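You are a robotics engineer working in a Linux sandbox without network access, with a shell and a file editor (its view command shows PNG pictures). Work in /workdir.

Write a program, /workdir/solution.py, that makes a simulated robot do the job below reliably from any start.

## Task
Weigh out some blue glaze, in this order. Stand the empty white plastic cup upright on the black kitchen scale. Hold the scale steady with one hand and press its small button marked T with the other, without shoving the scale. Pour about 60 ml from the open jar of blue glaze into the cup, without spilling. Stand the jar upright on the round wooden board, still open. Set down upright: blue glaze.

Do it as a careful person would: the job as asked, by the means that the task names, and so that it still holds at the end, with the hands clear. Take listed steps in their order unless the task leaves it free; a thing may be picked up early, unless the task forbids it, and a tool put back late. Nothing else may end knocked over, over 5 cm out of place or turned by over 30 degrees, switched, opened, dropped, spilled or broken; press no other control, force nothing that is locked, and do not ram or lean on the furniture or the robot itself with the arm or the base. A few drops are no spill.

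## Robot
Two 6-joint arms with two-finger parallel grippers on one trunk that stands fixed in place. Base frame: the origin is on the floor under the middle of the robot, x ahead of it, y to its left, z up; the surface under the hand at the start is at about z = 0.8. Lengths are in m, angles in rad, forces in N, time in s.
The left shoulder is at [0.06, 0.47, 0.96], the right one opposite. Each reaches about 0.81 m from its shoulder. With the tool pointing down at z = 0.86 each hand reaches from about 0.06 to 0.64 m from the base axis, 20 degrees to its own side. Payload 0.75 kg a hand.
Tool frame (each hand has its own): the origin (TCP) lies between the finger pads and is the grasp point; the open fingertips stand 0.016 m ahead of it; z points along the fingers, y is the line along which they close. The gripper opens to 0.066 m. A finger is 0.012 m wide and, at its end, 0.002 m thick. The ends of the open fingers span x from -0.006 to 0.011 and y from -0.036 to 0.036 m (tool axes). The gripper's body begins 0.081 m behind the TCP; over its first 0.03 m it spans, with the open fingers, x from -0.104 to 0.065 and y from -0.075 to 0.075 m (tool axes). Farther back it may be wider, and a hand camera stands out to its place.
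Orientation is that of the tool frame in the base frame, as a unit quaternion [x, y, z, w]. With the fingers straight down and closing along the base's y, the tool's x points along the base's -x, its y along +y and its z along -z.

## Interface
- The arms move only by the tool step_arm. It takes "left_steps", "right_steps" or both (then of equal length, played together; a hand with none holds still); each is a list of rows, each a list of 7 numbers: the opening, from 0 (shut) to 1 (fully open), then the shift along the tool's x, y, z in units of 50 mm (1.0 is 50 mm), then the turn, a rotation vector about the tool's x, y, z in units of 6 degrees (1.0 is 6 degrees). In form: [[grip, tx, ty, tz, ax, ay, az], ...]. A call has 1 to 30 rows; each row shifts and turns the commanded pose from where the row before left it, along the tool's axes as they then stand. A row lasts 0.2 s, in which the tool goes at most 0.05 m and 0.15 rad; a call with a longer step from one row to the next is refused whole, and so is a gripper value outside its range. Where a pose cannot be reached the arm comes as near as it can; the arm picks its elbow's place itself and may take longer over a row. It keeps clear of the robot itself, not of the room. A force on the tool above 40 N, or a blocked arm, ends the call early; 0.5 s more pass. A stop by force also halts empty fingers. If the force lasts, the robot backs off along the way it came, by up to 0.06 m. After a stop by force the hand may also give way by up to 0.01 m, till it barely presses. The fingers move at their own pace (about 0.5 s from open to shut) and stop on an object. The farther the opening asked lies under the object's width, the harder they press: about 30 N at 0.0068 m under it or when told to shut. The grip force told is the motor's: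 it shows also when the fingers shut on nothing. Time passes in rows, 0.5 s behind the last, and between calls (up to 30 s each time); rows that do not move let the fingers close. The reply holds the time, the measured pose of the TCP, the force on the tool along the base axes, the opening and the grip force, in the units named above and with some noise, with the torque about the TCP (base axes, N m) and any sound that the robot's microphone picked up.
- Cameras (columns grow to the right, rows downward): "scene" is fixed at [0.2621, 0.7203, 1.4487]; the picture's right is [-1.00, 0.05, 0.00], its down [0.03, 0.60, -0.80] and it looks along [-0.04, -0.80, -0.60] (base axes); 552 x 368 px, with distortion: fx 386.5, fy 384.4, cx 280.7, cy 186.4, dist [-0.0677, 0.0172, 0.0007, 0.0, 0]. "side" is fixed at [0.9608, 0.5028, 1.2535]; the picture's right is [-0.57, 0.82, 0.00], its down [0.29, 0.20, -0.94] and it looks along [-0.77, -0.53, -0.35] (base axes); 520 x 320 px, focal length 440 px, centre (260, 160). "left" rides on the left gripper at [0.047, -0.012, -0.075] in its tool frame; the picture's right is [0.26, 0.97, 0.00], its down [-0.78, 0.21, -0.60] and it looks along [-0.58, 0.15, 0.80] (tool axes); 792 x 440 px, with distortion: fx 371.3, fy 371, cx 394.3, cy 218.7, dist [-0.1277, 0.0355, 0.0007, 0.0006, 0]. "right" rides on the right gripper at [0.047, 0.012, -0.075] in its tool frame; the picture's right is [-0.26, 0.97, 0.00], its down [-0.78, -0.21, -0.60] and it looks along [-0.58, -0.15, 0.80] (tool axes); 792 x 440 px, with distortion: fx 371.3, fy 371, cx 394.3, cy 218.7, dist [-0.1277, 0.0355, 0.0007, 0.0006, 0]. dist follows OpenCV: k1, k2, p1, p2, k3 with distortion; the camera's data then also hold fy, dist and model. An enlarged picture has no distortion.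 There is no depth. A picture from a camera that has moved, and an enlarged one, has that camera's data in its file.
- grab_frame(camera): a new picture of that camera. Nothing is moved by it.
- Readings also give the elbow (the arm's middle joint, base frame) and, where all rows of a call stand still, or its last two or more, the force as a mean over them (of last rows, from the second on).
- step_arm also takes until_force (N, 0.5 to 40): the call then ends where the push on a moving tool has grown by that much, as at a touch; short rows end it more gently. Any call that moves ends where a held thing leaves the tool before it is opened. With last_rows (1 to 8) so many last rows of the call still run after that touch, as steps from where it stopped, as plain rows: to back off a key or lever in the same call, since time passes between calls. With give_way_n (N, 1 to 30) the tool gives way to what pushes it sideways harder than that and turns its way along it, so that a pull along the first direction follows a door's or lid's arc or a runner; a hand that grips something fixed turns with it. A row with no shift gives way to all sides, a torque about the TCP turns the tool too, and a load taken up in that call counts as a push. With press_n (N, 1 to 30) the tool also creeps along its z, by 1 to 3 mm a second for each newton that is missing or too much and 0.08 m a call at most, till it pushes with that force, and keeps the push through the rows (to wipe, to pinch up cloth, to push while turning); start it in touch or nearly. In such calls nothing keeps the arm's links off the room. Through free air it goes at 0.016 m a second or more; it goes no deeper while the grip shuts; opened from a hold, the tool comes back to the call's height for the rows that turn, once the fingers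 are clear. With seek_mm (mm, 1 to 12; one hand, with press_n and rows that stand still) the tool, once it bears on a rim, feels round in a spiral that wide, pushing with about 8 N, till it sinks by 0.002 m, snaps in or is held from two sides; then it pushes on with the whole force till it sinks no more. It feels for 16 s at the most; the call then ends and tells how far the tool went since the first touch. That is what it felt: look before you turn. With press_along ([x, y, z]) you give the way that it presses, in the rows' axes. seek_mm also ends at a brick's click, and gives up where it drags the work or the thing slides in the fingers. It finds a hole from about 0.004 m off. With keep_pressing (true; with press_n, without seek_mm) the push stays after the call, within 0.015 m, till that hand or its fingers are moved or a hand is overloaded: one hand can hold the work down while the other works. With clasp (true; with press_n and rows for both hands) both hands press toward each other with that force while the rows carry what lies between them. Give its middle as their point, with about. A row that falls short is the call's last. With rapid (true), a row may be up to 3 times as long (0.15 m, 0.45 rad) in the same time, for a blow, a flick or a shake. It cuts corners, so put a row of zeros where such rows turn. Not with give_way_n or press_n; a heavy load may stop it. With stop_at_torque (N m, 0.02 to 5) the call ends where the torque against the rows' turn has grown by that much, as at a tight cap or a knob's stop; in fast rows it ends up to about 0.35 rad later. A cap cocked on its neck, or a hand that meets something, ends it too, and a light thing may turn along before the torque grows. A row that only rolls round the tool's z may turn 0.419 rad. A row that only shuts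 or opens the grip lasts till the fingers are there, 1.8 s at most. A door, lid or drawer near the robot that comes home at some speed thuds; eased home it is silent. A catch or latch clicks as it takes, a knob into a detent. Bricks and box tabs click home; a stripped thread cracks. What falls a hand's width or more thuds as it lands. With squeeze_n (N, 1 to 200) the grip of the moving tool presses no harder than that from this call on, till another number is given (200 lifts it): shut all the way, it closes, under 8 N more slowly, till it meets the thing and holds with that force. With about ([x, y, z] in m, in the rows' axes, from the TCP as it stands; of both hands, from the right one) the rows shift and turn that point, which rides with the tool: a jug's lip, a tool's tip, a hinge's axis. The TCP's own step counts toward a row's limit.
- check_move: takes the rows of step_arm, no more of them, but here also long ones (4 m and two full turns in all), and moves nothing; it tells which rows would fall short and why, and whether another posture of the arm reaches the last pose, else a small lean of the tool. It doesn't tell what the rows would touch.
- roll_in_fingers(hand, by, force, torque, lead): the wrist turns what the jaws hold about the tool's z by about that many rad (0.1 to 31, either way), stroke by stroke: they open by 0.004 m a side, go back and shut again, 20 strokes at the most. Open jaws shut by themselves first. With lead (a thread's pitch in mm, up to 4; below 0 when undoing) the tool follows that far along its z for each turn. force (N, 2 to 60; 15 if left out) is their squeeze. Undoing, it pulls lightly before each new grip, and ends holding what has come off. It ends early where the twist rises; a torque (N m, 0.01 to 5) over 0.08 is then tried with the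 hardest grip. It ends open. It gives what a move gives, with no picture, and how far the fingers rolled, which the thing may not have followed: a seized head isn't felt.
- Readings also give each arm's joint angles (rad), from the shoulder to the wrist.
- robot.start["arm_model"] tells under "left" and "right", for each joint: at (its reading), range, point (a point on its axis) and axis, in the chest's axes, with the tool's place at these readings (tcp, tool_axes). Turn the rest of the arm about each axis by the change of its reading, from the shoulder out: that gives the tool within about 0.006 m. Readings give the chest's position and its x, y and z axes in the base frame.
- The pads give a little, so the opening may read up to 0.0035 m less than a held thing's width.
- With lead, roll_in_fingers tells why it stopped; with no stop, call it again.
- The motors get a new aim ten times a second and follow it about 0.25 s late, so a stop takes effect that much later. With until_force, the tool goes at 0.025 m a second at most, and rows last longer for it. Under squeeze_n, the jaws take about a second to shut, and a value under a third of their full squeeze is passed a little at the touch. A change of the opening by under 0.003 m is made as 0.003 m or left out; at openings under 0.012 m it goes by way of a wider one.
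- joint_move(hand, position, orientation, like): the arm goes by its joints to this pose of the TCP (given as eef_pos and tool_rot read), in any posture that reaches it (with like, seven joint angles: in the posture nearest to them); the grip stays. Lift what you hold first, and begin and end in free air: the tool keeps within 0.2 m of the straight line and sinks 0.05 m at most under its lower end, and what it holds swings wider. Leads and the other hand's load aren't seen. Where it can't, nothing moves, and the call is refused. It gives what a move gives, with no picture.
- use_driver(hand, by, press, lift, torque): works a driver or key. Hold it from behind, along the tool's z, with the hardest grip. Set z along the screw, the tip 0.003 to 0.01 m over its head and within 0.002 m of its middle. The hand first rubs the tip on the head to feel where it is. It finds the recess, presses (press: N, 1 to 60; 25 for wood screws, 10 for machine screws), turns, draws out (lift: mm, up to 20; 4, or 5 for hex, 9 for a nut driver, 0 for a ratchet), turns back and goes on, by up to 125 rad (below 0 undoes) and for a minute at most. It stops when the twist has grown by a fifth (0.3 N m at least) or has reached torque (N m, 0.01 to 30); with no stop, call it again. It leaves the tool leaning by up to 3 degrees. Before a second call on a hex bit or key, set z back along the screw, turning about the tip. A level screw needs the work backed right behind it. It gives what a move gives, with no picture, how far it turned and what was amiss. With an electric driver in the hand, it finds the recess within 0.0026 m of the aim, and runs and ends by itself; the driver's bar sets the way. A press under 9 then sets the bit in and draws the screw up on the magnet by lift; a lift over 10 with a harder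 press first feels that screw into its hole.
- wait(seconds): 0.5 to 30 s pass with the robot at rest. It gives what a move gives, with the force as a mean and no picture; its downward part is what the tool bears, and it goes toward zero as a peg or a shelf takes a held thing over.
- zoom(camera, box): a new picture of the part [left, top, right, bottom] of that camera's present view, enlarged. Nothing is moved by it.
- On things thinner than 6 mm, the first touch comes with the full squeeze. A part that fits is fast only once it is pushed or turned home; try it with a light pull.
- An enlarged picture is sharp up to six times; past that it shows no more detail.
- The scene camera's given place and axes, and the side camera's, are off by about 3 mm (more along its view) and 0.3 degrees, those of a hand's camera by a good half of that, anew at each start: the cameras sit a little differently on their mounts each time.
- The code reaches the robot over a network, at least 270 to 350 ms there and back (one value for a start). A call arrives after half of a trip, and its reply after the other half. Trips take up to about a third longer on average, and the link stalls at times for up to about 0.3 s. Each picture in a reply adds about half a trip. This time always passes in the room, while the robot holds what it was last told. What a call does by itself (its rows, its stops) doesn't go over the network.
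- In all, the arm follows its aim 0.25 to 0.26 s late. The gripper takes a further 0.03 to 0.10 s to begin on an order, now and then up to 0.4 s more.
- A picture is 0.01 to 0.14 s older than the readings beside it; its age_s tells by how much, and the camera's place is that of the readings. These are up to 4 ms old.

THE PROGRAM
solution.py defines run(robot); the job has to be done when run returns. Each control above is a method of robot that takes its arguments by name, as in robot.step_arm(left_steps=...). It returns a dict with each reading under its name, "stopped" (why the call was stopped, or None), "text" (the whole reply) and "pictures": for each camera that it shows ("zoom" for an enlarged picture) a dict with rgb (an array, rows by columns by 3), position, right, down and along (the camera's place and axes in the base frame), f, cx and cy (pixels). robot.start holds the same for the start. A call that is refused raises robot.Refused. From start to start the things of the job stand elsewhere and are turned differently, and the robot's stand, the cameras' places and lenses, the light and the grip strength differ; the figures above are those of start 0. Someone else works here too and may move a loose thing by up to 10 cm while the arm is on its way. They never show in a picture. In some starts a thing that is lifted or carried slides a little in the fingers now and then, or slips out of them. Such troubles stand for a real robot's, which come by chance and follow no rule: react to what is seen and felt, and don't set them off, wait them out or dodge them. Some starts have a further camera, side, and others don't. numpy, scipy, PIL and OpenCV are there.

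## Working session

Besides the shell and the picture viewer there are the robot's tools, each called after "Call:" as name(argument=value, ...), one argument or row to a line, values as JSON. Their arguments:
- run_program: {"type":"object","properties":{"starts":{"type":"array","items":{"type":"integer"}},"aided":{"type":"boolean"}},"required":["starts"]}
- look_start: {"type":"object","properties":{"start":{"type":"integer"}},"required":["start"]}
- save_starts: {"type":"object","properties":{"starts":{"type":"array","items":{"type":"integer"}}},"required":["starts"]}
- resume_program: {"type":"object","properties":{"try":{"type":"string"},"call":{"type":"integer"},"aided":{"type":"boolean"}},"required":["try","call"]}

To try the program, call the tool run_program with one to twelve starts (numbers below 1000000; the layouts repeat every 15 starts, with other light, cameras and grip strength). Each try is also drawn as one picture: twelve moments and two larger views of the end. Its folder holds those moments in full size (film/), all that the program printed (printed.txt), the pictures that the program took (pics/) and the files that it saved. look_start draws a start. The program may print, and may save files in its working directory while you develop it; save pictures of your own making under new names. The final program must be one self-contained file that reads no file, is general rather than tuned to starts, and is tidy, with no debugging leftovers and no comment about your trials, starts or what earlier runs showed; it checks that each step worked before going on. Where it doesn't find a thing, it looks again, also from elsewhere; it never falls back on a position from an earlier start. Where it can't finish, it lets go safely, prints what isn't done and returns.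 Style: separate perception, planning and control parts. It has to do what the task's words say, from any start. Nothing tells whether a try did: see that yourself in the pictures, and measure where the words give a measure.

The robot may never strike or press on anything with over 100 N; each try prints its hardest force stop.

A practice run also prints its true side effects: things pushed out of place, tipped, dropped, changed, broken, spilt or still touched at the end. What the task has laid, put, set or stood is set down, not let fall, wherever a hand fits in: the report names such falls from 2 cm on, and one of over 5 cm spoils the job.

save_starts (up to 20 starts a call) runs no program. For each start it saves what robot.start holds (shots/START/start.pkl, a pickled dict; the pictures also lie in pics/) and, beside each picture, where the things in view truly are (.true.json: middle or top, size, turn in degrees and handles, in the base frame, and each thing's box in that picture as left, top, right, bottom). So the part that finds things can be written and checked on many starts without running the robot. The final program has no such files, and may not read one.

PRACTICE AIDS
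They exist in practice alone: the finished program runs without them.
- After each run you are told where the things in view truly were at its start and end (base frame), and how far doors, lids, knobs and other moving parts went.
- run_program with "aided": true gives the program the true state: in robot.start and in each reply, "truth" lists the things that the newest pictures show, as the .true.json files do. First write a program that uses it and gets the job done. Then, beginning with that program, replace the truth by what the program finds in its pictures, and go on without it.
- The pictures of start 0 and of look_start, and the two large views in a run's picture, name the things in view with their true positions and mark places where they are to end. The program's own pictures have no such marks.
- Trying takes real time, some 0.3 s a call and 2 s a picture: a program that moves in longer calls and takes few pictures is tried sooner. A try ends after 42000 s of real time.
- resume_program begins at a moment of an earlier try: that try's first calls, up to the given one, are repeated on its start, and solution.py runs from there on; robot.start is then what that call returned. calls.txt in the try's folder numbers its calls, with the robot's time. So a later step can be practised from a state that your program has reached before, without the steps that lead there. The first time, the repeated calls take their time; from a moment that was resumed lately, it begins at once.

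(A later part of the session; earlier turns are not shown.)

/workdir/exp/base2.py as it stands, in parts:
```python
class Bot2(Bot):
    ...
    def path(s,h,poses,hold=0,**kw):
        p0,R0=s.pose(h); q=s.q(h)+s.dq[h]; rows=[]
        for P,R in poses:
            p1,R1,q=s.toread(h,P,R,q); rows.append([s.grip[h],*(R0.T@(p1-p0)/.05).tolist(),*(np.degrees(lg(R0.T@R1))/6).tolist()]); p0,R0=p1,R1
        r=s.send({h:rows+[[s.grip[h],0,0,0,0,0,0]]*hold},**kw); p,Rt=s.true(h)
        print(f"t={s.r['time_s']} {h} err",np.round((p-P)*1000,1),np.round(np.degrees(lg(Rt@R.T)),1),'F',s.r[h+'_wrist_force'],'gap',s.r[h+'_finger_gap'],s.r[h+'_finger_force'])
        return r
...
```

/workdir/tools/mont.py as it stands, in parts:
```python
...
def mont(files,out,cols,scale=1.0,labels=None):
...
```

Call:
run_program(
  starts=[300012,315013,330014,345000,360001,375002,390003,405004,420005,435006,450007,465008],
)

```text
start 300012: the program ran to its end; ended at 422 s after 243 calls; force stops 0; side effects: none; picture: runs/036_start300012/film.png
truly, at the start (base frame, m): mixing cup middle [0.338, 0.174, 0.838], turned 154.0 degrees; scale pan top [0.312, 0.0, 0.818], turned 94.0 degrees; scale middle [0.33, 0.001, 0.809], turned 94.0 degrees; scale tare button middle [0.411, 0.063, 0.819], slid to -0.0 (shut 0.0, open 0.002); blue glaze jar middle [0.392, -0.211, 0.841], turned 29.0 degrees; wooden bat middle [0.325, -0.41, 0.804], turned -90.0 degrees; small ball of soft clay middle [0.56, -0.105, 0.831]; wooden rib middle [0.53, 0.173, 0.803], turned -20.0 degrees; rolling pin middle [0.485, -0.39, 0.828], turned -90.0 degrees; large ball of soft clay middle [0.55, 0.01, 0.834]; drill direction selector middle [0.568, 0.355, 0.932], slid to 0.004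 (shut -0.004, open 0.004); clay board middle [0.555, -0.05, 0.806], turned -88.0 degrees; cordless drill middle [0.558, 0.349, 0.893], turned 10.0 degrees; drill clutch ring middle [0.613, 0.359, 0.958], turned to 320.4 degrees (shut 0.0, open 320.0); cut-out clay disc middle [0.58, -0.38, 0.809], turned -90.0 degrees
truly, at the end (base frame, m): mixing cup middle [0.312, -0.002, 0.856], turned 114.0 degrees; scale pan top [0.312, 0.0, 0.818], turned 95.0 degrees; scale middle [0.33, 0.001, 0.809], turned 95.0 degrees; scale tare button middle [0.411, 0.063, 0.819], slid to -0.0 (shut 0.0, open 0.002); blue glaze jar middle [0.322, -0.41, 0.849], turned 19.0 degrees; wooden bat middle [0.325, -0.41, 0.804], turned -90.0 degrees; rolling pin middle [0.485, -0.39, 0.828], turned -90.0 degrees; blue glaze jar lid middle [0.3, -0.61, 0.807], turned -90.0 degrees; cordless drill middle [0.558, 0.349, 0.893], turned 10.0 degrees; cut-out clay disc middle [0.58, -0.38, 0.809], turned -90.0 degrees; wooden rib middle [0.53, 0.173, 0.803], turned -20.0 degrees; scrap dish middle [0.6, -0.38, 0.818], turned -90.0 degrees; cut-out clay disc middle [0.6, -0.36, 0.809], turned -90.0 degrees; cut-out clay disc middle [0.6, -0.4, 0.809], turned -90.0 degrees
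truly, parts that move: scale tare button slides from 0 (shut) to 2 (open) mm: -0 at the start, -0 to 1.8 on the way, -0 at the end; drill direction selector slides from -4 (shut) to 4 (open) mm: 4 at the start, 4 to 4 on the way, 4 at the end; drill clutch ring turns from 0 (shut) to 320 (open) degrees: 320.4 at the start, 320.4 to 320.4 on the way, 320.4 at the end; drill trigger slides from 0 (shut) to 8 (open) mm: -0 at the start, -0 to -0 on the way, -0 at the end; drill chuck with its bit turns from 0 (shut) to 90 (open) degrees: 0 at the start, 0 to 0 on the way, 0 at the end; wheel speed dial turns from 0 (shut) to 240 (open) degrees: 0 at the start, 0 to 0 on the way, 0 at the end
Done: the scale shows 61 g of glaze.

start 315013: the program ran to its end; ended at 504 s after 308 calls; force stops 0; side effects: none; picture: runs/036_start315013/film.png
truly, at the start (base frame, m): mixing cup middle [0.325, 0.293, 0.838], turned 37.0 degrees; scale pan top [0.33, 0.04, 0.818], turned -82.0 degrees; scale middle [0.312, 0.038, 0.809], turned -82.0 degrees; scale tare button middle [0.234, -0.028, 0.819], slid to -0.0 (shut 0.0, open 0.002); blue glaze jar middle [0.374, -0.136, 0.841], turned 173.0 degrees; wooden bat middle [0.325, -0.31, 0.804], turned -90.0 degrees; wooden rib middle [0.53, 0.272, 0.803], turned -20.0 degrees; large ball of soft clay middle [0.55, 0.11, 0.834]; drill direction selector middle [0.568, 0.454, 0.932], slid to 0.004 (shut -0.004, open 0.004); cordless drill middle [0.558, 0.449, 0.893], turned 10.0 degrees; drill clutch ring middle [0.613, 0.458, 0.958], turned to 320.4 degrees (shut 0.0, open 320.0); clay board middle [0.555, 0.05, 0.806], turned -88.0 degrees; small ball of soft clay middle [0.56, -0.005, 0.831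]; rolling pin middle [0.485, -0.29, 0.828], turned -90.0 degrees; drill chuck with its bit middle [0.65, 0.465, 0.958], turned to 0.0 degrees (shut 0.0, open 90.0)
truly, at the end (base frame, m): mixing cup middle [0.332, 0.04, 0.856], turned -1.0 degrees; scale pan top [0.33, 0.04, 0.818], turned -82.0 degrees; scale middle [0.312, 0.038, 0.809], turned -82.0 degrees; scale tare button middle [0.234, -0.028, 0.819], slid to -0.0 (shut 0.0, open 0.002); blue glaze jar middle [0.324, -0.31, 0.849], turned 149.0 degrees; wooden bat middle [0.325, -0.31, 0.804], turned -90.0 degrees; blue glaze jar lid middle [0.3, -0.51, 0.807], turned -90.0 degrees; rolling pin middle [0.485, -0.29, 0.828], turned -90.0 degrees; cordless drill middle [0.558, 0.449, 0.893], turned 10.0 degrees; wooden rib middle [0.53, 0.272, 0.803], turned -20.0 degrees; bisque test tile middle [0.47, -0.57, 0.804], turned -90.0 degrees; stirring stick middle [0.25, -0.71, 0.802], turned -92.0 degrees
truly, parts that move: scale tare button slides from 0 (shut) to 2 (open) mm: -0 at the start, -0 to 1.4 on the way, -0 at the end; drill direction selector slides from -4 (shut) to 4 (open) mm: 4 at the start, 4 to 4 on the way, 4 at the end; drill clutch ring turns from 0 (shut) to 320 (open) degrees: 320.4 at the start, 320.4 to 320.4 on the way, 320.4 at the end; drill chuck with its bit turns from 0 (shut) to 90 (open) degrees: 0 at the start, 0 to 0 on the way, 0 at the end; drill trigger slides from 0 (shut) to 8 (open) mm: -0 at the start, -0 to -0 on the way, -0 at the end
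Setback: the cup is no longer seen where it was.
Setback: the right arm fell short (stopped in row 10 (right hand): the held thing left the tool; the commanded pose is now the measured one).
Done: the scale shows 60 g of glaze.

start 330014: the program ran to its end; ended at 402 s after 237 calls; force stops 0; side effects: none; picture: runs/036_start330014/film.png
truly, at the start (base frame, m): mixing cup middle [0.365, 0.198, 0.838], turned -80.0 degrees; scale pan top [0.358, 0.0, 0.818], turned -90.0 degrees; scale middle [0.34, 0.0, 0.809], turned -90.0 degrees; scale tare button middle [0.254, -0.055, 0.819], slid to -0.0 (shut 0.0, open 0.002); blue glaze jar middle [0.332, -0.146, 0.841], turned -72.0 degrees; wooden bat middle [0.325, -0.36, 0.804], turned -90.0 degrees; rolling pin middle [0.485, -0.34, 0.828], turned -90.0 degrees; large ball of soft clay middle [0.55, 0.06, 0.834]; small ball of soft clay middle [0.56, -0.055, 0.831]; clay board middle [0.555, 0.0, 0.806], turned -88.0 degrees; wooden rib middle [0.53, 0.222, 0.803], turned -20.0 degrees; cut-out clay disc middle [0.58, -0.33, 0.809], turned -90.0 degrees; cut-out clay disc middle [0.6, -0.31, 0.809], turned -90.0 degrees; scrap dish middle [0.6, -0.33, 0.818], turned -90.0 degrees; cut-out clay disc middle [0.6, -0.35, 0.809], turned -90.0 degrees; cut-out clay disc middle [0.62, -0.33, 0.809], turned -90.0 degrees
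truly, at the end (base frame, m): mixing cup middle [0.359, -0.003, 0.856], turned -63.0 degrees; scale pan top [0.358, 0.0, 0.818], turned -90.0 degrees; scale middle [0.34, 0.0, 0.809], turned -90.0 degrees; scale tare button middle [0.254, -0.055, 0.819], slid to -0.0 (shut 0.0, open 0.002); blue glaze jar middle [0.33, -0.36, 0.849], turned -13.0 degrees; wooden bat middle [0.325, -0.36, 0.804], turned -90.0 degrees; blue glaze jar lid middle [0.3, -0.56, 0.807], turned -90.0 degrees; rolling pin middle [0.485, -0.34, 0.828], turned -90.0 degrees; cordless drill middle [0.558, 0.399, 0.893], turned 10.0 degrees; drill trigger middle [0.587, 0.404, 0.915], slid to -0.0 (shut 0.0, open 0.008); drill clutch ring middle [0.613, 0.408, 0.958], turned to 320.4 degrees (shut 0.0, open 320.0); wheel speed dial middle [0.47, 0.622, 0.854], turned to 0.0 degrees (shut 0.0, open 240.0); water bowl middle [0.32, 0.68, 0.831], turned -90.0 degrees; wooden rib middle [0.53, 0.222, 0.803], turned -20.0 degrees; drill chuck with its bit middle [0.65, 0.415, 0.958], turned to 0.0 degrees (shut 0.0, open 90.0); cut-out clay disc middle [0.58, -0.33, 0.809], turned -90.0 degrees
truly, parts that move: scale tare button slides from 0 (shut) to 2 (open) mm: -0 at the start, -0 to 2 on the way, -0 at the end; drill trigger slides from 0 (shut) to 8 (open) mm: -0 at the start, -0 to -0 on the way, -0 at the end; drill clutch ring turns from 0 (shut) to 320 (open) degrees: 320.4 at the start, 320.4 to 320.4 on the way, 320.4 at the end; drill chuck with its bit turns from 0 (shut) to 90 (open) degrees: 0 at the start, 0 to 0 on the way, 0 at the end; wheel speed dial turns from 0 (shut) to 240 (open) degrees: 0 at the start, 0 to 0 on the way, 0 at the end; drill direction selector slides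 from -4 (shut) to 4 (open) mm: 4 at the start, 4 to 4 on the way, 4 at the end
Done: the scale shows 60 g of glaze.

start 345000: the program ran to its end; ended at 433 s after 245 calls; force stops 0; side effects: none; picture: runs/036_start345000/film.png
truly, at the start (base frame, m): mixing cup middle [0.329, 0.288, 0.838], turned 23.0 degrees; scale pan top [0.366, -0.018, 0.818], turned 91.0 degrees; scale middle [0.384, -0.018, 0.809], turned 91.0 degrees; scale tare button middle [0.469, 0.039, 0.819], slid to -0.0 (shut 0.0, open 0.002); blue glaze jar middle [0.428, -0.179, 0.841], turned -179.0 degrees; wooden bat middle [0.359, -0.376, 0.804], turned -176.0 degrees; wooden rib middle [0.58, 0.222, 0.803], turned -20.0 degrees; large ball of soft clay middle [0.6, 0.06, 0.834]; small ball of soft clay middle [0.61, -0.055, 0.831]; drill direction selector middle [0.618, 0.404, 0.932], slid to 0.004 (shut -0.004, open 0.004); rolling pin middle [0.535, -0.34, 0.828], turned -90.0 degrees; clay board middle [0.605, 0.0, 0.806], turned -88.0 degrees; cordless drill middle [0.608, 0.399, 0.893], turned 10.0 degrees
truly, at the end (base frame, m): mixing cup middle [0.365, -0.017, 0.856], turned -48.0 degrees; scale pan top [0.366, -0.018, 0.818], turned 91.0 degrees; scale middle [0.384, -0.018, 0.809], turned 91.0 degrees; scale tare button middle [0.469, 0.039, 0.819], slid to -0.0 (shut 0.0, open 0.002); blue glaze jar middle [0.361, -0.373, 0.849], turned 180.0 degrees; wooden bat middle [0.359, -0.376, 0.804], turned -176.0 degrees; blue glaze jar lid middle [0.35, -0.56, 0.807], turned -90.0 degrees; rolling pin middle [0.535, -0.34, 0.828], turned -90.0 degrees; cordless drill middle [0.608, 0.399, 0.893], turned 10.0 degrees; water bowl middle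 [0.37, 0.68, 0.831], turned -90.0 degrees; drill trigger middle [0.637, 0.404, 0.915], slid to -0.0 (shut 0.0, open 0.008); drill clutch ring middle [0.663, 0.408, 0.958], turned to 320.4 degrees (shut 0.0, open 320.0)
truly, parts that move: scale tare button slides from 0 (shut) to 2 (open) mm: -0 at the start, -0 to 0.8 on the way, -0 at the end; drill direction selector slides from -4 (shut) to 4 (open) mm: 4 at the start, 4 to 4 on the way, 4 at the end; drill trigger slides from 0 (shut) to 8 (open) mm: -0 at the start, -0 to -0 on the way, -0 at the end; drill clutch ring turns from 0 (shut) to 320 (open) degrees: 320.4 at the start, 320.4 to 320.4 on the way, 320.4 at the end; drill chuck with its bit turns from 0 (shut) to 90 (open) degrees: 0 at the start, 0 to 0 on the way, 0 at the end; wheel speed dial turns from 0 (shut) to 240 (open) degrees: 0 at the start, 0 to 0 on the way, 0 at the end
Done: the scale shows 59 g of glaze.

start 360001: the program ran to its end; ended at 401 s after 243 calls; force stops 0; side effects: none; picture: runs/036_start360001/film.png
truly, at the start (base frame, m): mixing cup middle [0.306, 0.221, 0.838], turned -114.0 degrees; scale pan top [0.333, -0.006, 0.818], turned 87.0 degrees; scale middle [0.351, -0.007, 0.809], turned 87.0 degrees; scale tare button middle [0.44, 0.043, 0.819], slid to -0.0 (shut 0.0, open 0.002); blue glaze jar middle [0.408, -0.151, 0.841], turned 179.0 degrees; wooden bat middle [0.375, -0.326, 0.804], turned 89.0 degrees; large ball of soft clay middle [0.6, 0.06, 0.834]; rolling pin middle [0.535, -0.34, 0.828], turned -90.0 degrees; small ball of soft clay middle [0.61, -0.055, 0.831]; wooden rib middle [0.58, 0.222, 0.803], turned -20.0 degrees
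truly, at the end (base frame, m): mixing cup middle [0.334, -0.005, 0.856], turned -162.0 degrees; scale pan top [0.333, -0.006, 0.818], turned 87.0 degrees; scale middle [0.351, -0.007, 0.809], turned 87.0 degrees; scale tare button middle [0.44, 0.043, 0.819], slid to -0.0 (shut 0.0, open 0.002); blue glaze jar middle [0.377, -0.325, 0.849], turned 136.0 degrees; wooden bat middle [0.375, -0.326, 0.804], turned 89.0 degrees; blue glaze jar lid middle [0.35, -0.56, 0.807], turned -90.0 degrees; rolling pin middle [0.535, -0.34, 0.828], turned -90.0 degrees; cordless drill middle [0.608, 0.399, 0.893], turned 10.0 degrees; water bowl middle [0.37, 0.68, 0.831], turned -90.0 degrees; drill trigger middle [0.637, 0.404, 0.915], slid to -0.0 (shut 0.0, open 0.008); wheel speed dial middle [0.52, 0.622, 0.854], turned to 0.0 degrees (shut 0.0, open 240.0)
truly, parts that move: scale tare button slides from 0 (shut) to 2 (open) mm: -0 at the start, -0 to 0.8 on the way, -0 at the end; drill trigger slides from 0 (shut) to 8 (open) mm: -0 at the start, -0 to -0 on the way, -0 at the end; drill clutch ring turns from 0 (shut) to 320 (open) degrees: 320.4 at the start, 320.4 to 320.4 on the way, 320.4 at the end; drill chuck with its bit turns from 0 (shut) to 90 (open) degrees: 0 at the start, 0 to 0 on the way, 0 at the end; wheel speed dial turns from 0 (shut) to 240 (open) degrees: 0 at the start, 0 to 0 on the way, 0 at the end; drill direction selector slides from -4 (shut) to 4 (open) mm: 4 at the start, 4 to 4 on the way, 4 at the end
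Done: the scale shows 59 g of glaze.

start 375002: the program ran to its end; ended at 448 s after 250 calls; force stops 0; side effects: none; picture: runs/036_start375002/film.png
truly, at the start (base frame, m): mixing cup middle [0.297, 0.18, 0.838], turned -114.0 degrees; scale pan top [0.391, -0.032, 0.818], turned -91.0 degrees; scale middle [0.373, -0.032, 0.809], turned -91.0 degrees; scale tare button middle [0.286, -0.085, 0.819], slid to -0.0 (shut 0.0, open 0.002); blue glaze jar middle [0.304, -0.183, 0.841], turned 85.0 degrees; wooden bat middle [0.375, -0.36, 0.804], turned -90.0 degrees; rolling pin middle [0.535, -0.34, 0.828], turned -90.0 degrees; small ball of soft clay middle [0.61, -0.055, 0.831]; large ball of soft clay middle [0.6, 0.06, 0.834]; clay board middle [0.605, 0.0, 0.806], turned -88.0 degrees; wooden rib middle [0.58, 0.222, 0.803], turned -20.0 degrees; cut-out clay disc middle [0.63, -0.33, 0.809], turned -90.0 degrees
truly, at the end (base frame, m): mixing cup middle [0.39, -0.034, 0.856], turned -153.0 degrees; scale pan top [0.391, -0.032, 0.818], turned -91.0 degrees; scale middle [0.373, -0.032, 0.809], turned -91.0 degrees; scale tare button middle [0.286, -0.085, 0.819], slid to -0.0 (shut 0.0, open 0.002); blue glaze jar middle [0.377, -0.359, 0.849], turned 34.0 degrees; wooden bat middle [0.375, -0.36, 0.804], turned -90.0 degrees; blue glaze jar lid middle [0.35, -0.56, 0.807], turned -90.0 degrees; rolling pin middle [0.535, -0.34, 0.828], turned -90.0 degrees; cordless drill middle [0.608, 0.399, 0.893], turned 10.0 degrees
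truly, parts that move: scale tare button slides from 0 (shut) to 2 (open) mm: -0 at the start, -0 to 1.6 on the way, -0 at the end; drill direction selector slides from -4 (shut) to 4 (open) mm: 4 at the start, 4 to 4 on the way, 4 at the end; drill trigger slides from 0 (shut) to 8 (open) mm: -0 at the start, -0 to -0 on the way, -0 at the end; drill clutch ring turns from 0 (shut) to 320 (open) degrees: 320.4 at the start, 320.4 to 320.4 on the way, 320.4 at the end; wheel speed dial turns from 0 (shut) to 240 (open) degrees: 0 at the start, 0 to 0 on the way, 0 at the end
Setback: the cup is no longer seen where it was.
Done: the scale shows 58 g of glaze.

start 390003: the program ran to its end; ended at 426 s after 245 calls; force stops 0; side effects: none; picture: runs/036_start390003/film.png
truly, at the start (base frame, m): mixing cup middle [0.367, 0.182, 0.838], turned 111.0 degrees; scale pan top [0.34, 0.002, 0.818], turned -74.0 degrees; scale middle [0.323, -0.003, 0.809], turned -74.0 degrees; scale tare button middle [0.255, -0.079, 0.819], slid to -0.0 (shut 0.0, open 0.002); blue glaze jar middle [0.374, -0.186, 0.841], turned -94.0 degrees; wooden bat middle [0.325, -0.36, 0.804], turned -90.0 degrees; large ball of soft clay middle [0.55, 0.06, 0.834]; clay board middle [0.555, 0.0, 0.806], turned -88.0 degrees; wooden rib middle [0.53, 0.223, 0.803], turned -20.0 degrees; small ball of soft clay middle [0.56, -0.055, 0.831]; rolling pin middle [0.485, -0.34, 0.828], turned -90.0 degrees
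truly, at the end (base frame, m): mixing cup middle [0.336, 0.0, 0.856], turned 70.0 degrees; scale pan top [0.34, 0.002, 0.818], turned -74.0 degrees; scale middle [0.323, -0.003, 0.809], turned -74.0 degrees; scale tare button middle [0.255, -0.08, 0.819], slid to -0.0 (shut 0.0, open 0.002); blue glaze jar middle [0.328, -0.36, 0.849], turned -42.0 degrees; wooden bat middle [0.325, -0.36, 0.804], turned -90.0 degrees; blue glaze jar lid middle [0.3, -0.56, 0.807], turned -90.0 degrees; rolling pin middle [0.485, -0.34, 0.828], turned -90.0 degrees; cordless drill middle [0.558, 0.399, 0.893], turned 10.0 degrees; drill trigger middle [0.587, 0.404, 0.915], slid to -0.0 (shut 0.0, open 0.008); drill clutch ring middle [0.613, 0.409, 0.958], turned to 320.4 degrees (shut 0.0, open 320.0); water bowl middle [0.32, 0.68, 0.831], turned -90.0 degrees; wooden rib middle [0.53, 0.223, 0.803], turned -20.0 degrees; drill chuck with its bit middle [0.65, 0.415, 0.958], turned to 0.0 degrees (shut 0.0, open 90.0); cut-out clay disc middle [0.58, -0.33, 0.809], turned -90.0 degrees; bisque test tile middle [0.47, -0.62, 0.804], turned -90.0 degrees
truly, parts that move: scale tare button slides from 0 (shut) to 2 (open) mm: -0 at the start, -0 to 2 on the way, -0 at the end; drill trigger slides from 0 (shut) to 8 (open) mm: -0 at the start, -0 to -0 on the way, -0 at the end; drill clutch ring turns from 0 (shut) to 320 (open) degrees: 320.4 at the start, 320.4 to 320.4 on the way, 320.4 at the end; drill chuck with its bit turns from 0 (shut) to 90 (open) degrees: 0 at the start, 0 to 0 on the way, 0 at the end; wheel speed dial turns from 0 (shut) to 240 (open) degrees: 0 at the start, 0 to 0 on the way, 0 at the end
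Done: the scale shows 59 g of glaze.

start 405004: the program ran to its end; ended at 390 s after 233 calls; force stops 0; side effects: none; picture: runs/036_start405004/film.png
truly, at the start (base frame, m): mixing cup middle [0.301, 0.17, 0.838], turned 102.0 degrees; scale pan top [0.323, -0.028, 0.818], turned 90.0 degrees; scale middle [0.341, -0.028, 0.809], turned 90.0 degrees; scale tare button middle [0.427, 0.028, 0.819], slid to -0.0 (shut 0.0, open 0.002); blue glaze jar middle [0.257, -0.173, 0.841], turned -6.0 degrees; wooden bat middle [0.325, -0.36, 0.804], turned -90.0 degrees; rolling pin middle [0.485, -0.34, 0.828], turned -90.0 degrees; small ball of soft clay middle [0.56, -0.055, 0.831]; large ball of soft clay middle [0.55, 0.06, 0.834]; cut-out clay disc middle [0.58, -0.33, 0.809], turned -90.0 degrees; wooden rib middle [0.53, 0.222, 0.803], turned -20.0 degrees; clay board middle [0.555, 0.0, 0.806], turned -88.0 degrees; cut-out clay disc middle [0.6, -0.31, 0.809], turned -90.0 degrees; scrap dish middle [0.6, -0.33, 0.818], turned -90.0 degrees; cut-out clay disc middle [0.6, -0.35, 0.809], turned -90.0 degrees; cut-out clay disc middle [0.62, -0.33, 0.809], turned -90.0 degrees
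truly, at the end (base frame, m): mixing cup middle [0.324, -0.029, 0.856], turned 56.0 degrees; scale pan top [0.323, -0.028, 0.818], turned 91.0 degrees; scale middle [0.341, -0.028, 0.809], turned 91.0 degrees; scale tare button middle [0.427, 0.028, 0.819], slid to -0.0 (shut 0.0, open 0.002); blue glaze jar middle [0.325, -0.36, 0.849], turned -30.0 degrees; wooden bat middle [0.325, -0.36, 0.804], turned -90.0 degrees; blue glaze jar lid middle [0.3, -0.56, 0.807], turned -90.0 degrees; rolling pin middle [0.485, -0.34, 0.828], turned -90.0 degrees; cordless drill middle [0.558, 0.399, 0.893], turned 10.0 degrees; drill trigger middle [0.587, 0.404, 0.915], slid to -0.0 (shut 0.0, open 0.008); drill clutch ring middle [0.613, 0.408, 0.958], turned to 320.4 degrees (shut 0.0, open 320.0); water bowl middle [0.32, 0.68, 0.831], turned -90.0 degrees; wooden rib middle [0.53, 0.222, 0.803], turned -20.0 degrees; drill chuck with its bit middle [0.65, 0.415, 0.958], turned to 0.0 degrees (shut 0.0, open 90.0); cut-out clay disc middle [0.58, -0.33, 0.809], turned -90.0 degrees; bisque test tile middle [0.47, -0.62, 0.804], turned -90.0 degrees
truly, parts that move: scale tare button slides from 0 (shut) to 2 (open) mm: -0 at the start, -0 to 1.7 on the way, -0 at the end; drill trigger slides from 0 (shut) to 8 (open) mm: -0 at the start, -0 to -0 on the way, -0 at the end; drill clutch ring turns from 0 (shut) to 320 (open) degrees: 320.4 at the start, 320.4 to 320.4 on the way, 320.4 at the end; drill chuck with its bit turns from 0 (shut) to 90 (open) degrees: 0 at the start, 0 to 0 on the way, 0 at the end; drill direction selector slides from -4 (shut) to 4 (open) mm: 4 at the start, 4 to 4 on the way, 4 at the end
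Done: the scale shows 58 g of glaze.

start 420005: the program ran to its end; ended at 427 s after 234 calls; force stops 0; side effects: none; picture: runs/036_start420005/film.png
truly, at the start (base frame, m): mixing cup middle [0.288, 0.227, 0.838], turned 9.0 degrees; scale pan top [0.33, 0.018, 0.818], turned 66.0 degrees; scale middle [0.346, 0.011, 0.809], turned 66.0 degrees; scale tare button middle [0.447, 0.027, 0.819], slid to -0.0 (shut 0.0, open 0.002); blue glaze jar middle [0.438, -0.181, 0.841], turned 72.0 degrees; wooden bat middle [0.359, -0.38, 0.804], turned -83.0 degrees; large ball of soft clay middle [0.6, 0.06, 0.834]; wooden rib middle [0.58, 0.223, 0.803], turned -20.0 degrees; clay board middle [0.605, 0.0, 0.806], turned -88.0 degrees
truly, at the end (base frame, m): mixing cup middle [0.328, 0.018, 0.856], turned 32.0 degrees; scale pan top [0.33, 0.018, 0.818], turned 66.0 degrees; scale middle [0.346, 0.011, 0.809], turned 66.0 degrees; scale tare button middle [0.447, 0.027, 0.819], slid to -0.0 (shut 0.0, open 0.002); blue glaze jar middle [0.36, -0.381, 0.849], turned 104.0 degrees; wooden bat middle [0.359, -0.38, 0.804], turned -83.0 degrees; blue glaze jar lid middle [0.35, -0.56, 0.807], turned -90.0 degrees; rolling pin middle [0.535, -0.34, 0.828], turned -90.0 degrees; cordless drill middle [0.608, 0.399, 0.893], turned 10.0 degrees
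truly, parts that move: scale tare button slides from 0 (shut) to 2 (open) mm: -0 at the start, -0 to 1.2 on the way, -0 at the end; drill direction selector slides from -4 (shut) to 4 (open) mm: 4 at the start, 4 to 4 on the way, 4 at the end; drill trigger slides from 0 (shut) to 8 (open) mm: -0 at the start, -0 to -0 on the way, -0 at the end; drill clutch ring turns from 0 (shut) to 320 (open) degrees: 320.4 at the start, 320.4 to 320.4 on the way, 320.4 at the end; wheel speed dial turns from 0 (shut) to 240 (open) degrees: 0 at the start, 0 to 0 on the way, 0 at the end; drill chuck with its bit turns from 0 (shut) to 90 (open) degrees: 0 at the start, 0 to 0 on the way, 0 at the end
Done: the scale shows 60 g of glaze.

start 435006: the program ran to its end; ended at 414 s after 242 calls; force stops 0; side effects: none; picture: runs/036_start435006/film.png
truly, at the start (base frame, m): mixing cup middle [0.325, 0.232, 0.838], turned -90.0 degrees; scale pan top [0.352, 0.015, 0.818], turned -91.0 degrees; scale middle [0.334, 0.015, 0.809], turned -91.0 degrees; scale tare button middle [0.247, -0.039, 0.819], slid to -0.0 (shut 0.0, open 0.002); blue glaze jar middle [0.253, -0.143, 0.841], turned 33.0 degrees; wooden bat middle [0.326, -0.389, 0.804], turned 2.0 degrees; large ball of soft clay middle [0.55, 0.06, 0.834]; wooden rib middle [0.53, 0.222, 0.803], turned -20.0 degrees; small ball of soft clay middle [0.56, -0.055, 0.831]; clay board middle [0.555, 0.0, 0.806], turned -88.0 degrees; rolling pin middle [0.485, -0.34, 0.828], turned -90.0 degrees; drill direction selector middle [0.568, 0.404, 0.932], slid to 0.004 (shut -0.004, open 0.004); cordless drill middle [0.558, 0.399, 0.893], turned 10.0 degrees
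truly, at the end (base frame, m): mixing cup middle [0.352, 0.015, 0.856], turned -76.0 degrees; scale pan top [0.352, 0.015, 0.818], turned -91.0 degrees; scale middle [0.334, 0.015, 0.809], turned -91.0 degrees; scale tare button middle [0.247, -0.039, 0.819], slid to -0.0 (shut 0.0, open 0.002); blue glaze jar middle [0.324, -0.389, 0.849], turned 62.0 degrees; wooden bat middle [0.326, -0.389, 0.804], turned 2.0 degrees; blue glaze jar lid middle [0.3, -0.56, 0.807], turned -90.0 degrees; rolling pin middle [0.485, -0.34, 0.828], turned -90.0 degrees; cordless drill middle [0.558, 0.399, 0.893], turned 10.0 degrees; drill trigger middle [0.587, 0.404, 0.915], slid to -0.0 (shut 0.0, open 0.008); drill clutch ring middle [0.613, 0.408, 0.958], turned to 320.4 degrees (shut 0.0, open 320.0); water bowl middle [0.32, 0.68, 0.831], turned -90.0 degrees; wooden rib middle [0.53, 0.222, 0.803], turned -20.0 degrees; drill chuck with its bit middle [0.65, 0.415, 0.958], turned to 0.0 degrees (shut 0.0, open 90.0); cut-out clay disc middle [0.58, -0.33, 0.809], turned -90.0 degrees; bisque test tile middle [0.47, -0.62, 0.804], turned -90.0 degrees
truly, parts that move: scale tare button slides from 0 (shut) to 2 (open) mm: -0 at the start, -0 to 1.6 on the way, -0 at the end; drill direction selector slides from -4 (shut) to 4 (open) mm: 4 at the start, 4 to 4 on the way, 4 at the end; drill trigger slides from 0 (shut) to 8 (open) mm: -0 at the start, -0 to -0 on the way, -0 at the end; drill clutch ring turns from 0 (shut) to 320 (open) degrees: 320.4 at the start, 320.4 to 320.4 on the way, 320.4 at the end; drill chuck with its bit turns from 0 (shut) to 90 (open) degrees: 0 at the start, 0 to 0 on the way, 0 at the end; wheel speed dial turns from 0 (shut) to 240 (open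) degrees: 0 at the start, 0 to 0 on the way, 0 at the end
Done: the scale shows 59 g of glaze.

start 450007: the program ran to its end; ended at 413 s after 255 calls; force stops 0; side effects: none; picture: runs/036_start450007/film.png
truly, at the start (base frame, m): mixing cup middle [0.279, 0.168, 0.838], turned -167.0 degrees; scale pan top [0.333, 0.004, 0.818], turned -98.0 degrees; scale middle [0.315, 0.006, 0.809], turned -98.0 degrees; scale tare button middle [0.223, -0.037, 0.819], slid to -0.0 (shut 0.0, open 0.002); blue glaze jar middle [0.389, -0.171, 0.841], turned -25.0 degrees; wooden bat middle [0.323, -0.376, 0.804], turned 90.0 degrees; large ball of soft clay middle [0.55, 0.06, 0.834]; rolling pin middle [0.485, -0.34, 0.828], turned -90.0 degrees; wooden rib middle [0.53, 0.222, 0.803], turned -20.0 degrees; small ball of soft clay middle [0.56, -0.055, 0.831]; clay board middle [0.555, 0.0, 0.806], turned -88.0 degrees; cut-out clay disc middle [0.58, -0.33, 0.809], turned -90.0 degrees
truly, at the end (base frame, m): mixing cup middle [0.334, 0.002, 0.856], turned -162.0 degrees; scale pan top [0.333, 0.004, 0.818], turned -98.0 degrees; scale middle [0.315, 0.006, 0.809], turned -98.0 degrees; scale tare button middle [0.223, -0.037, 0.819], slid to -0.0 (shut 0.0, open 0.002); blue glaze jar middle [0.326, -0.373, 0.849], turned 19.0 degrees; wooden bat middle [0.323, -0.376, 0.804], turned 90.0 degrees; blue glaze jar lid middle [0.3, -0.56, 0.807], turned -90.0 degrees; rolling pin middle [0.485, -0.34, 0.828], turned -90.0 degrees; cordless drill middle [0.558, 0.399, 0.893], turned 10.0 degrees; drill trigger middle [0.587, 0.404, 0.915], slid to -0.0 (shut 0.0, open 0.008); drill clutch ring middle [0.613, 0.408, 0.958],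 turned to 320.4 degrees (shut 0.0, open 320.0); wheel speed dial middle [0.47, 0.622, 0.854], turned to 0.0 degrees (shut 0.0, open 240.0); water bowl middle [0.32, 0.68, 0.831], turned -90.0 degrees; wooden rib middle [0.53, 0.222, 0.803], turned -20.0 degrees; drill chuck with its bit middle [0.65, 0.415, 0.958], turned to 0.0 degrees (shut 0.0, open 90.0); cut-out clay disc middle [0.58, -0.33, 0.809], turned -90.0 degrees
truly, parts that move: scale tare button slides from 0 (shut) to 2 (open) mm: -0 at the start, -0 to 1.2 on the way, -0 at the end; drill trigger slides from 0 (shut) to 8 (open) mm: -0 at the start, -0 to -0 on the way, -0 at the end; drill clutch ring turns from 0 (shut) to 320 (open) degrees: 320.4 at the start, 320.4 to 320.4 on the way, 320.4 at the end; drill chuck with its bit turns from 0 (shut) to 90 (open) degrees: 0 at the start, 0 to 0 on the way, 0 at the end; wheel speed dial turns from 0 (shut) to 240 (open) degrees: 0 at the start, 0 to 0 on the way, 0 at the end; drill direction selector slides from -4 (shut) to 4 (open) mm: 4 at the start, 4 to 4 on the way, 4 at the end
Setback: the cup is no longer seen where it was.
Done: the scale shows 59 g of glaze.

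start 465008: the program ran to its end; ended at 460 s after 279 calls; force stops 0; side effects: none; picture: runs/036_start465008/film.png
truly, at the start (base frame, m): mixing cup middle [0.326, 0.206, 0.838], turned -89.0 degrees; scale pan top [0.287, -0.025, 0.818], turned 177.0 degrees; scale middle [0.288, -0.007, 0.809], turned 177.0 degrees; scale tare button middle [0.237, 0.081, 0.819], slid to -0.0 (shut 0.0, open 0.002); blue glaze jar middle [0.388, -0.212, 0.841], turned -30.0 degrees; wooden bat middle [0.325, -0.41, 0.804], turned -90.0 degrees; wooden rib middle [0.53, 0.173, 0.803], turned -20.0 degrees; large ball of soft clay middle [0.55, 0.01, 0.834]; small ball of soft clay middle [0.56, -0.105, 0.831]; rolling pin middle [0.485, -0.39, 0.828], turned -90.0 degrees; drill direction selector middle [0.568, 0.355, 0.932], slid to 0.004 (shut -0.004, open 0.004); cordless drill middle [0.558, 0.349, 0.893], turned 10.0 degrees; clay board middle [0.555, -0.05, 0.806], turned -88.0 degrees; drill trigger middle [0.587, 0.354, 0.915], slid to -0.0 (shut 0.0, open 0.008); drill clutch ring middle [0.613, 0.359, 0.958], turned to 320.4 degrees (shut 0.0, open 320.0)
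truly, at the end (base frame, m): mixing cup middle [0.287, -0.026, 0.856], turned -77.0 degrees; scale pan top [0.287, -0.025, 0.818], turned 177.0 degrees; scale middle [0.288, -0.007, 0.809], turned 177.0 degrees; scale tare button middle [0.237, 0.081, 0.819], slid to -0.0 (shut 0.0, open 0.002); blue glaze jar middle [0.328, -0.41, 0.849], turned -138.0 degrees; wooden bat middle [0.325, -0.41, 0.804], turned -90.0 degrees; rolling pin middle [0.485, -0.39, 0.828], turned -90.0 degrees; blue glaze jar lid middle [0.3, -0.61, 0.807], turned -90.0 degrees; cordless drill middle [0.558, 0.349, 0.893], turned 10.0 degrees; water bowl middle [0.32, 0.63, 0.831], turned -90.0 degrees; drill trigger middle [0.587, 0.354, 0.915], slid to -0.0 (shut 0.0, open 0.008); drill clutch ring middle [0.613, 0.359, 0.958], turned to 320.4 degrees (shut 0.0, open 320.0); drill chuck with its bit middle [0.65, 0.365, 0.958], turned to 0.0 degrees (shut 0.0, open 90.0); cut-out clay disc middle [0.58, -0.38, 0.809], turned -90.0 degrees; wooden rib middle [0.53, 0.173, 0.803], turned -20.0 degrees; scrap dish middle [0.6, -0.38, 0.818], turned -90.0 degrees
truly, parts that move: scale tare button slides from 0 (shut) to 2 (open) mm: -0 at the start, -0 to 1.3 on the way, -0 at the end; drill direction selector slides from -4 (shut) to 4 (open) mm: 4 at the start, 4 to 4 on the way, 4 at the end; drill trigger slides from 0 (shut) to 8 (open) mm: -0 at the start, -0 to -0 on the way, -0 at the end; drill clutch ring turns from 0 (shut) to 320 (open) degrees: 320.4 at the start, 320.4 to 320.4 on the way, 320.4 at the end; drill chuck with its bit turns from 0 (shut) to 90 (open) degrees: 0 at the start, 0 to 0 on the way, 0 at the end; wheel speed dial turns from 0 (shut) to 240 (open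) degrees: 0 at the start, 0 to 0 on the way, 0 at the end
Setback: the cup is no longer seen where it was.
Done: the scale shows 60 g of glaze.
```

```bash
cd /workdir; ls runs/036_start315013/film; python3 - <<'EOF'
import sys,glob,cv2; sys.path.insert(0,'tools'); from mont import mont
ims=[];tags=[]
for d in sorted(glob.glob('runs/036_*')):
    f=sorted(glob.glob(d+'/film/*'))
    im=cv2.imread(d+'/film.png')[690:930,200:500]; ims.append(cv2.resize(im,None,fx=1.25,fy=1.25,interpolation=cv2.INTER_CUBIC)); tags.append(d[-6:])
mont(ims,'view/a.png',4,1,tags)
EOF
cat tools/pics.py; grep -n -i -E "stopped|left the" runs/036_start315013/calls.txt | head; sed -n 1,3p runs/036_start315013/calls.txt | cut -c1-200
```

```text
00_0s.png
01_12s.png
02_41s.png
03_72s.png
04_97s.png
05_128s.png
06_166s.png
07_206s.png
08_259s.png
09_320s.png
10_420s.png
11_504s.png
"""pics.py RUN numbers cols scale: saved pictures of a run"""
import sys,glob,cv2; sys.path.insert(0,'/workdir/tools'); from mont import mont
d=glob.glob(f'/workdir/runs/{sys.argv[1]}*')[0]; ims=[];tags=[]
for n in sys.argv[2].split(','):
    for f in sorted(glob.glob(f'{d}/pics/{int(n):03d}_*.png')):
        i=cv2.imread(f); ims.append(cv2.resize(i,(round(i.shape[1]*440/i.shape[0]),440))); tags.append(f.split('/')[-1][:-4])
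mont(ims,'/workdir/view/a.png',int(sys.argv[3]),float(sys.argv[4]),tags)
1 0.2 s grab_frame
2 6.8 s zoom
3 7.5 s zoom
```

View /workdir/view/a.png

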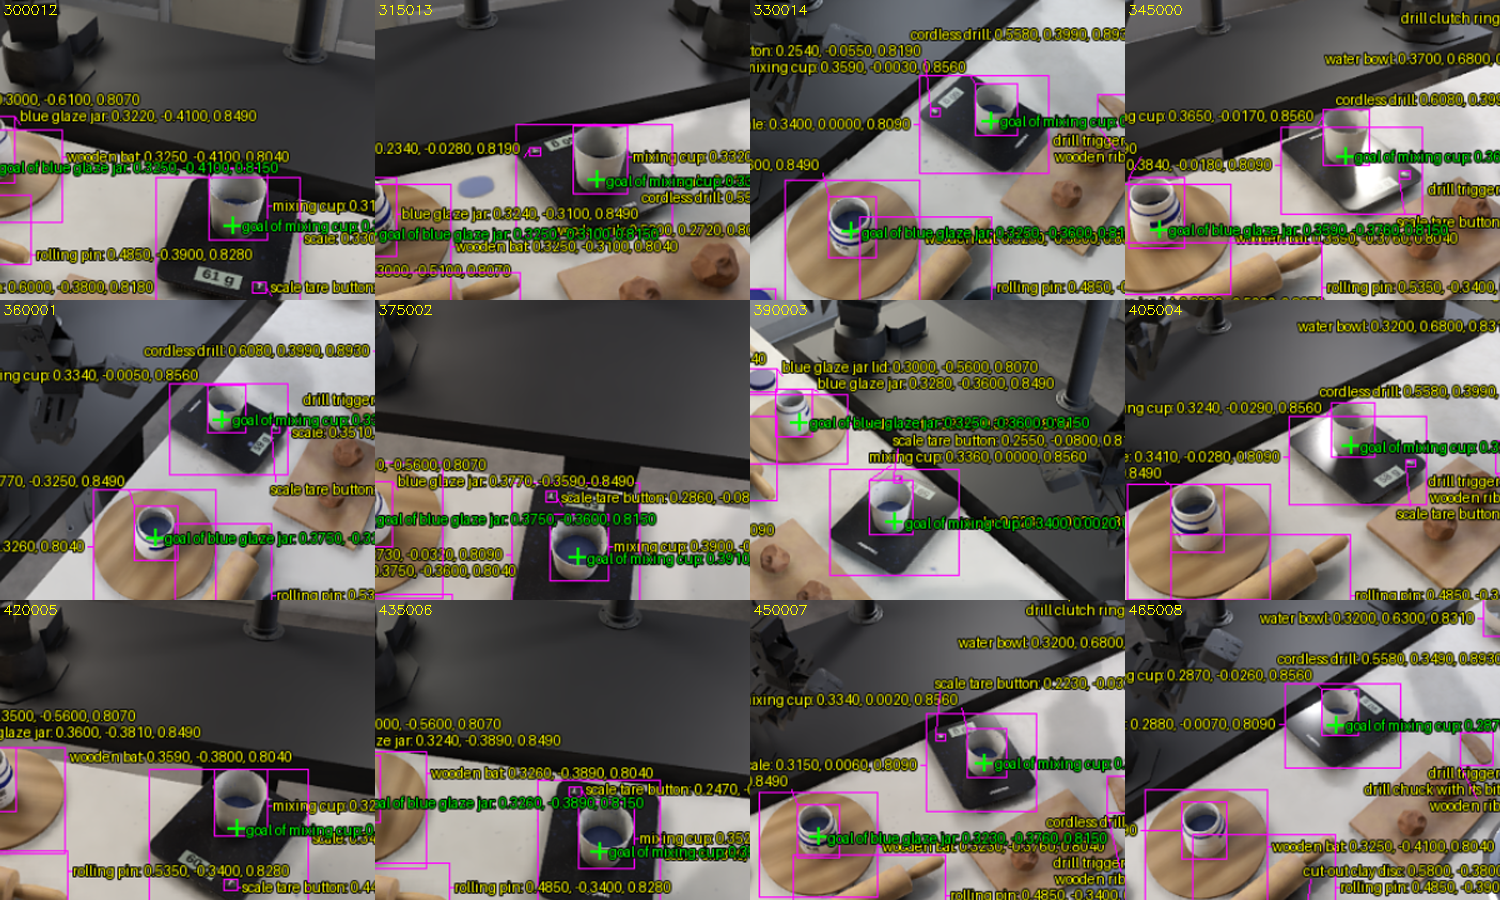

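View /workdir/runs/036_start315013/film.png

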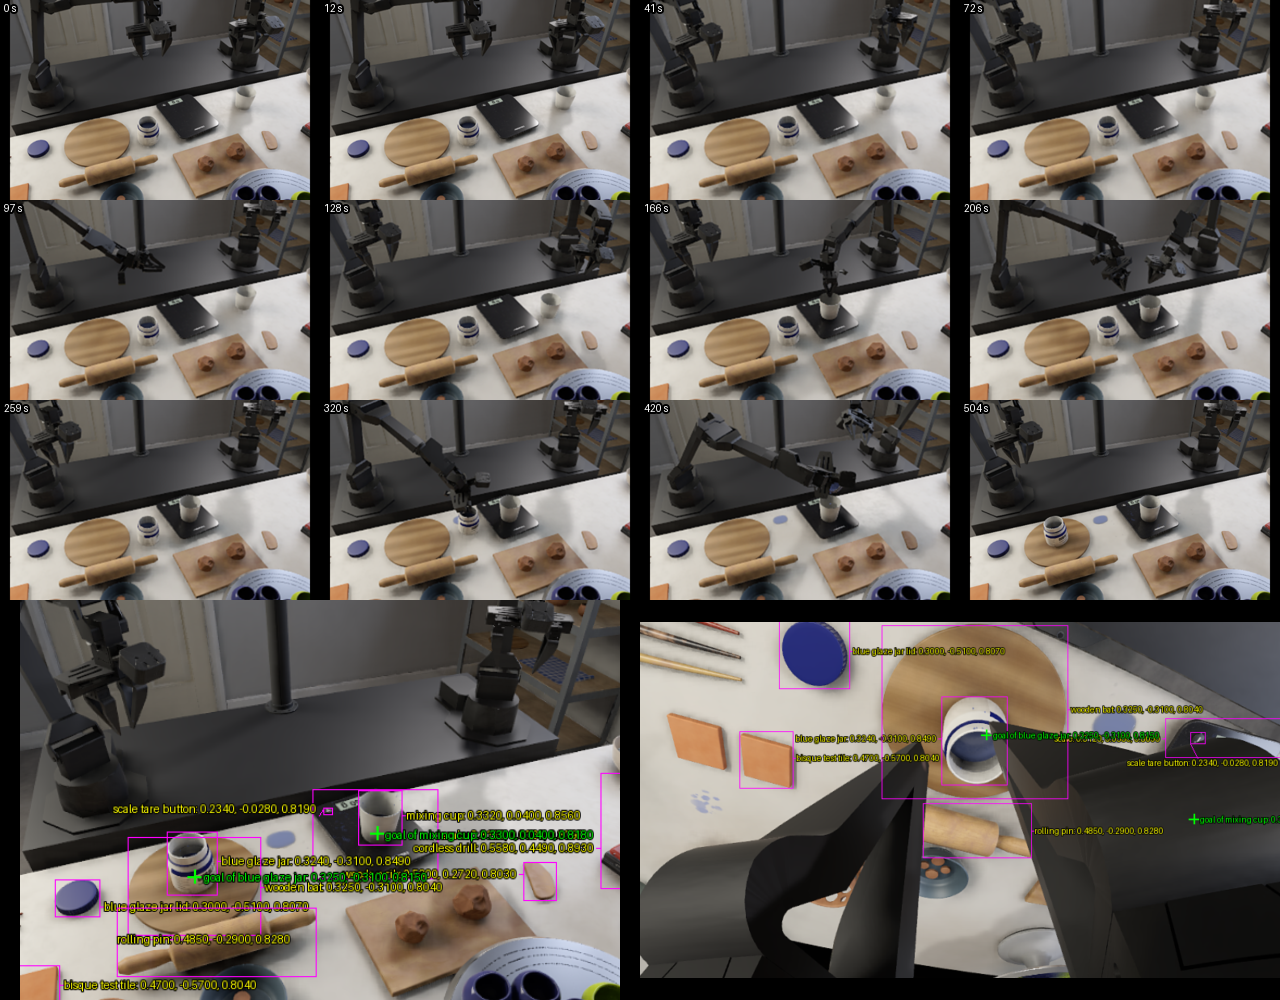

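```bash
cd /workdir; awk '$2>262 && $2<335' runs/036_start315013/calls.txt | tr '\n' ';'; echo; ls runs/036_start315013/pics | tr '\n' ' '
```

```text
133 262.3 s step_arm;134 262.6 s grab_frame;135 265.4 s step_arm;136 266.5 s step_arm;137 267.5 s step_arm;138 267.9 s grab_frame;139 270.9 s step_arm;140 272.0 s step_arm;141 273.0 s step_arm;142 273.4 s grab_frame;143 277.1 s step_arm;144 278.6 s step_arm;145 280.7 s step_arm;146 281.0 s grab_frame;147 282.0 s zoom;148 282.7 s zoom;149 283.4 s zoom;150 287.3 s step_arm;151 287.7 s zoom;152 288.4 s grab_frame;153 289.5 s grab_frame;154 290.4 s grab_frame;155 295.1 s step_arm;156 296.3 s step_arm;157 296.6 s zoom;158 297.2 s zoom;159 300.2 s step_arm;160 303.8 s step_arm;161 304.2 s zoom;162 305.0 s zoom;163 310.5 s step_arm;164 310.8 s grab_frame;165 313.6 s step_arm;166 314.6 s step_arm;167 315.7 s step_arm;168 316.0 s grab_frame;169 318.7 s step_arm;170 319.8 s step_arm;171 320.1 s grab_frame;172 323.9 s step_arm;173 325.4 s step_arm;174 327.4 s step_arm;175 327.8 s grab_frame;176 328.9 s zoom;177 329.6 s zoom;178 330.3 s zoom;
000_left.json 000_left.png 000_right.json 000_right.png 000_scene.json 000_scene.png 000_side.json 000_side.png 001_scene.json 001_scene.png 002_zoom.json 002_zoom.png 004_zoom.json 004_zoom.png 005_scene.json 005_scene.png 006_zoom.json 006_zoom.png 007_zoom.json 007_zoom.png 008_zoom.json 008_zoom.png 009_zoom.json 009_zoom.png 010_scene.json 010_scene.png 011_zoom.json 011_zoom.png 012_zoom.json 012_zoom.png 013_zoom.json 013_zoom.png 014_zoom.json 014_zoom.png 016_zoom.json 016_zoom.png 017_zoom.json 017_zoom.png 018_scene.json 018_scene.png 019_zoom.json 019_zoom.png 020_zoom.json 020_zoom.png 026_left.json 026_left.png 031_left.json 031_left.png 033_left.json 033_left.png 038_left.json 038_left.png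 044_right.json 044_right.png 049_right.json 049_right.png 052_right.json 052_right.png 055_right.json 055_right.png 056_zoom.json 056_zoom.png 057_zoom.json 057_zoom.png 061_zoom.json 061_zoom.png 065_left.json 065_left.png 066_zoom.json 066_zoom.png 067_left.json 067_left.png 068_zoom.json 068_zoom.png 071_zoom.json 071_zoom.png 072_zoom.json 072_zoom.png 073_zoom.json 073_zoom.png 074_zoom.json 074_zoom.png 075_zoom.json 075_zoom.png 076_scene.json 076_scene.png 077_zoom.json 077_zoom.png 079_zoom.json 079_zoom.png 082_left.json 082_left.png 086_left.json 086_left.png 089_left.json 089_left.png 093_left.json 093_left.png 094_zoom.json 094_zoom.png 096_zoom.json 096_zoom.png 098_left.json 098_left.png 099_zoom.json 099_zoom.png 100_left.json 100_left.png 107_zoom.json 107_zoom.png 112_left.json 112_left.png 113_zoom.json 113_zoom.png 114_zoom.json 114_zoom.png 117_zoom.json 117_zoom.png 118_zoom.json 118_zoom.png 121_left.json 121_left.png 127_right.json 127_right.png 129_left.json 129_left.png 131_right.json 131_right.png 139_right.json 139_right.png 155_zoom.json 155_zoom.png 156_zoom.json 156_zoom.png 157_zoom.json 157_zoom.png 159_zoom.json 159_zoom.png 163_right.json 163_right.png 167_right.json 167_right.png 172_right.json 172_right.png 176_right.json 176_right.png 177_zoom.json 177_zoom.png 178_zoom.json 178_zoom.png 179_zoom.json 179_zoom.png 181_zoom.json 181_zoom.png 183_left.json 183_left.png 184_right.json 184_right.png 185_left.json 185_left.png 188_zoom.json 188_zoom.png 189_zoom.json 189_zoom.png 193_zoom.json 193_zoom.png 194_zoom.json 194_zoom.png 196_right.json 196_right.png 200_right.json 200_right.png 203_right.json 203_right.png 208_right.json 208_right.png 209_zoom.json 209_zoom.png 210_zoom.json 210_zoom.png 211_zoom.json 211_zoom.png 215_zoom.json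 215_zoom.png 216_left.json 216_left.png 217_right.json 217_right.png 218_left.json 218_left.png 221_left.json 221_left.png 222_right.json 222_right.png 223_left.json 223_left.png 226_left.json 226_left.png 227_right.json 227_right.png 228_left.json 228_left.png 229_zoom.json 229_zoom.png 231_left.json 231_left.png 232_right.json 232_right.png 233_left.json 233_left.png 234_zoom.json 234_zoom.png 235_zoom.json 235_zoom.png 237_left.json 237_left.png 238_right.json 238_right.png 239_left.json 239_left.png 240_zoom.json 240_zoom.png 242_left.json 242_left.png 243_right.json 243_right.png 245_left.json 245_left.png 246_zoom.json 246_zoom.png 248_left.json 248_left.png 249_right.json 249_right.png 250_left.json 250_left.png 251_zoom.json 251_zoom.png 252_zoom.json 252_zoom.png 254_left.json 254_left.png 255_right.json 255_right.png 256_left.json 256_left.png 257_zoom.json 257_zoom.png 258_zoom.json 258_zoom.png 260_left.json 260_left.png 261_right.json 261_right.png 262_left.json 262_left.png 263_zoom.json 263_zoom.png 265_zoom.json 265_zoom.png 267_left.json 267_left.png 268_right.json 268_right.png 269_left.json 269_left.png 270_zoom.json 270_zoom.png 271_zoom.json 271_zoom.png 273_left.json 273_left.png 274_right.json 274_right.png 275_left.json 275_left.png 276_zoom.json 276_zoom.png 277_zoom.json 277_zoom.png 279_left.json 279_left.png 280_right.json 280_right.png 281_left.json 281_left.png 282_zoom.json 282_zoom.png 283_zoom.json 283_zoom.png 286_left.json 286_left.png 287_right.json 287_right.png 288_left.json 288_left.png 289_zoom.json 289_zoom.png 290_zoom.json 290_zoom.png 292_left.json 292_left.png 293_right.json 293_right.png 294_left.json 294_left.png 295_zoom.json 295_zoom.png 296_zoom.json 296_zoom.png 298_left.json 298_left.png 299_right.json 299_right.png 300_left.json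 300_left.png 301_zoom.json 301_zoom.png 302_zoom.json 302_zoom.png 304_left.json 304_left.png 305_right.json 305_right.png 306_left.json 306_left.png 307_zoom.json 307_zoom.png 309_zoom.json 309_zoom.png 311_left.json 311_left.png 312_right.json 312_right.png 313_left.json 313_left.png 314_zoom.json 314_zoom.png 315_zoom.json 315_zoom.png 318_zoom.json 318_zoom.png 322_zoom.json 322_zoom.png 325_right.json 325_right.png 326_zoom.json 326_zoom.png 327_right.json 327_right.png 328_zoom.json 328_zoom.png 336_right.json 336_right.png 337_zoom.json 337_zoom.png 342_right.json 342_right.png 343_zoom.json 343_zoom.png 344_zoom.json 344_zoom.png 346_zoom.json 346_zoom.png 347_zoom.json 347_zoom.png 348_zoom.json 348_zoom.png 349_zoom.json 349_zoom.png 
```

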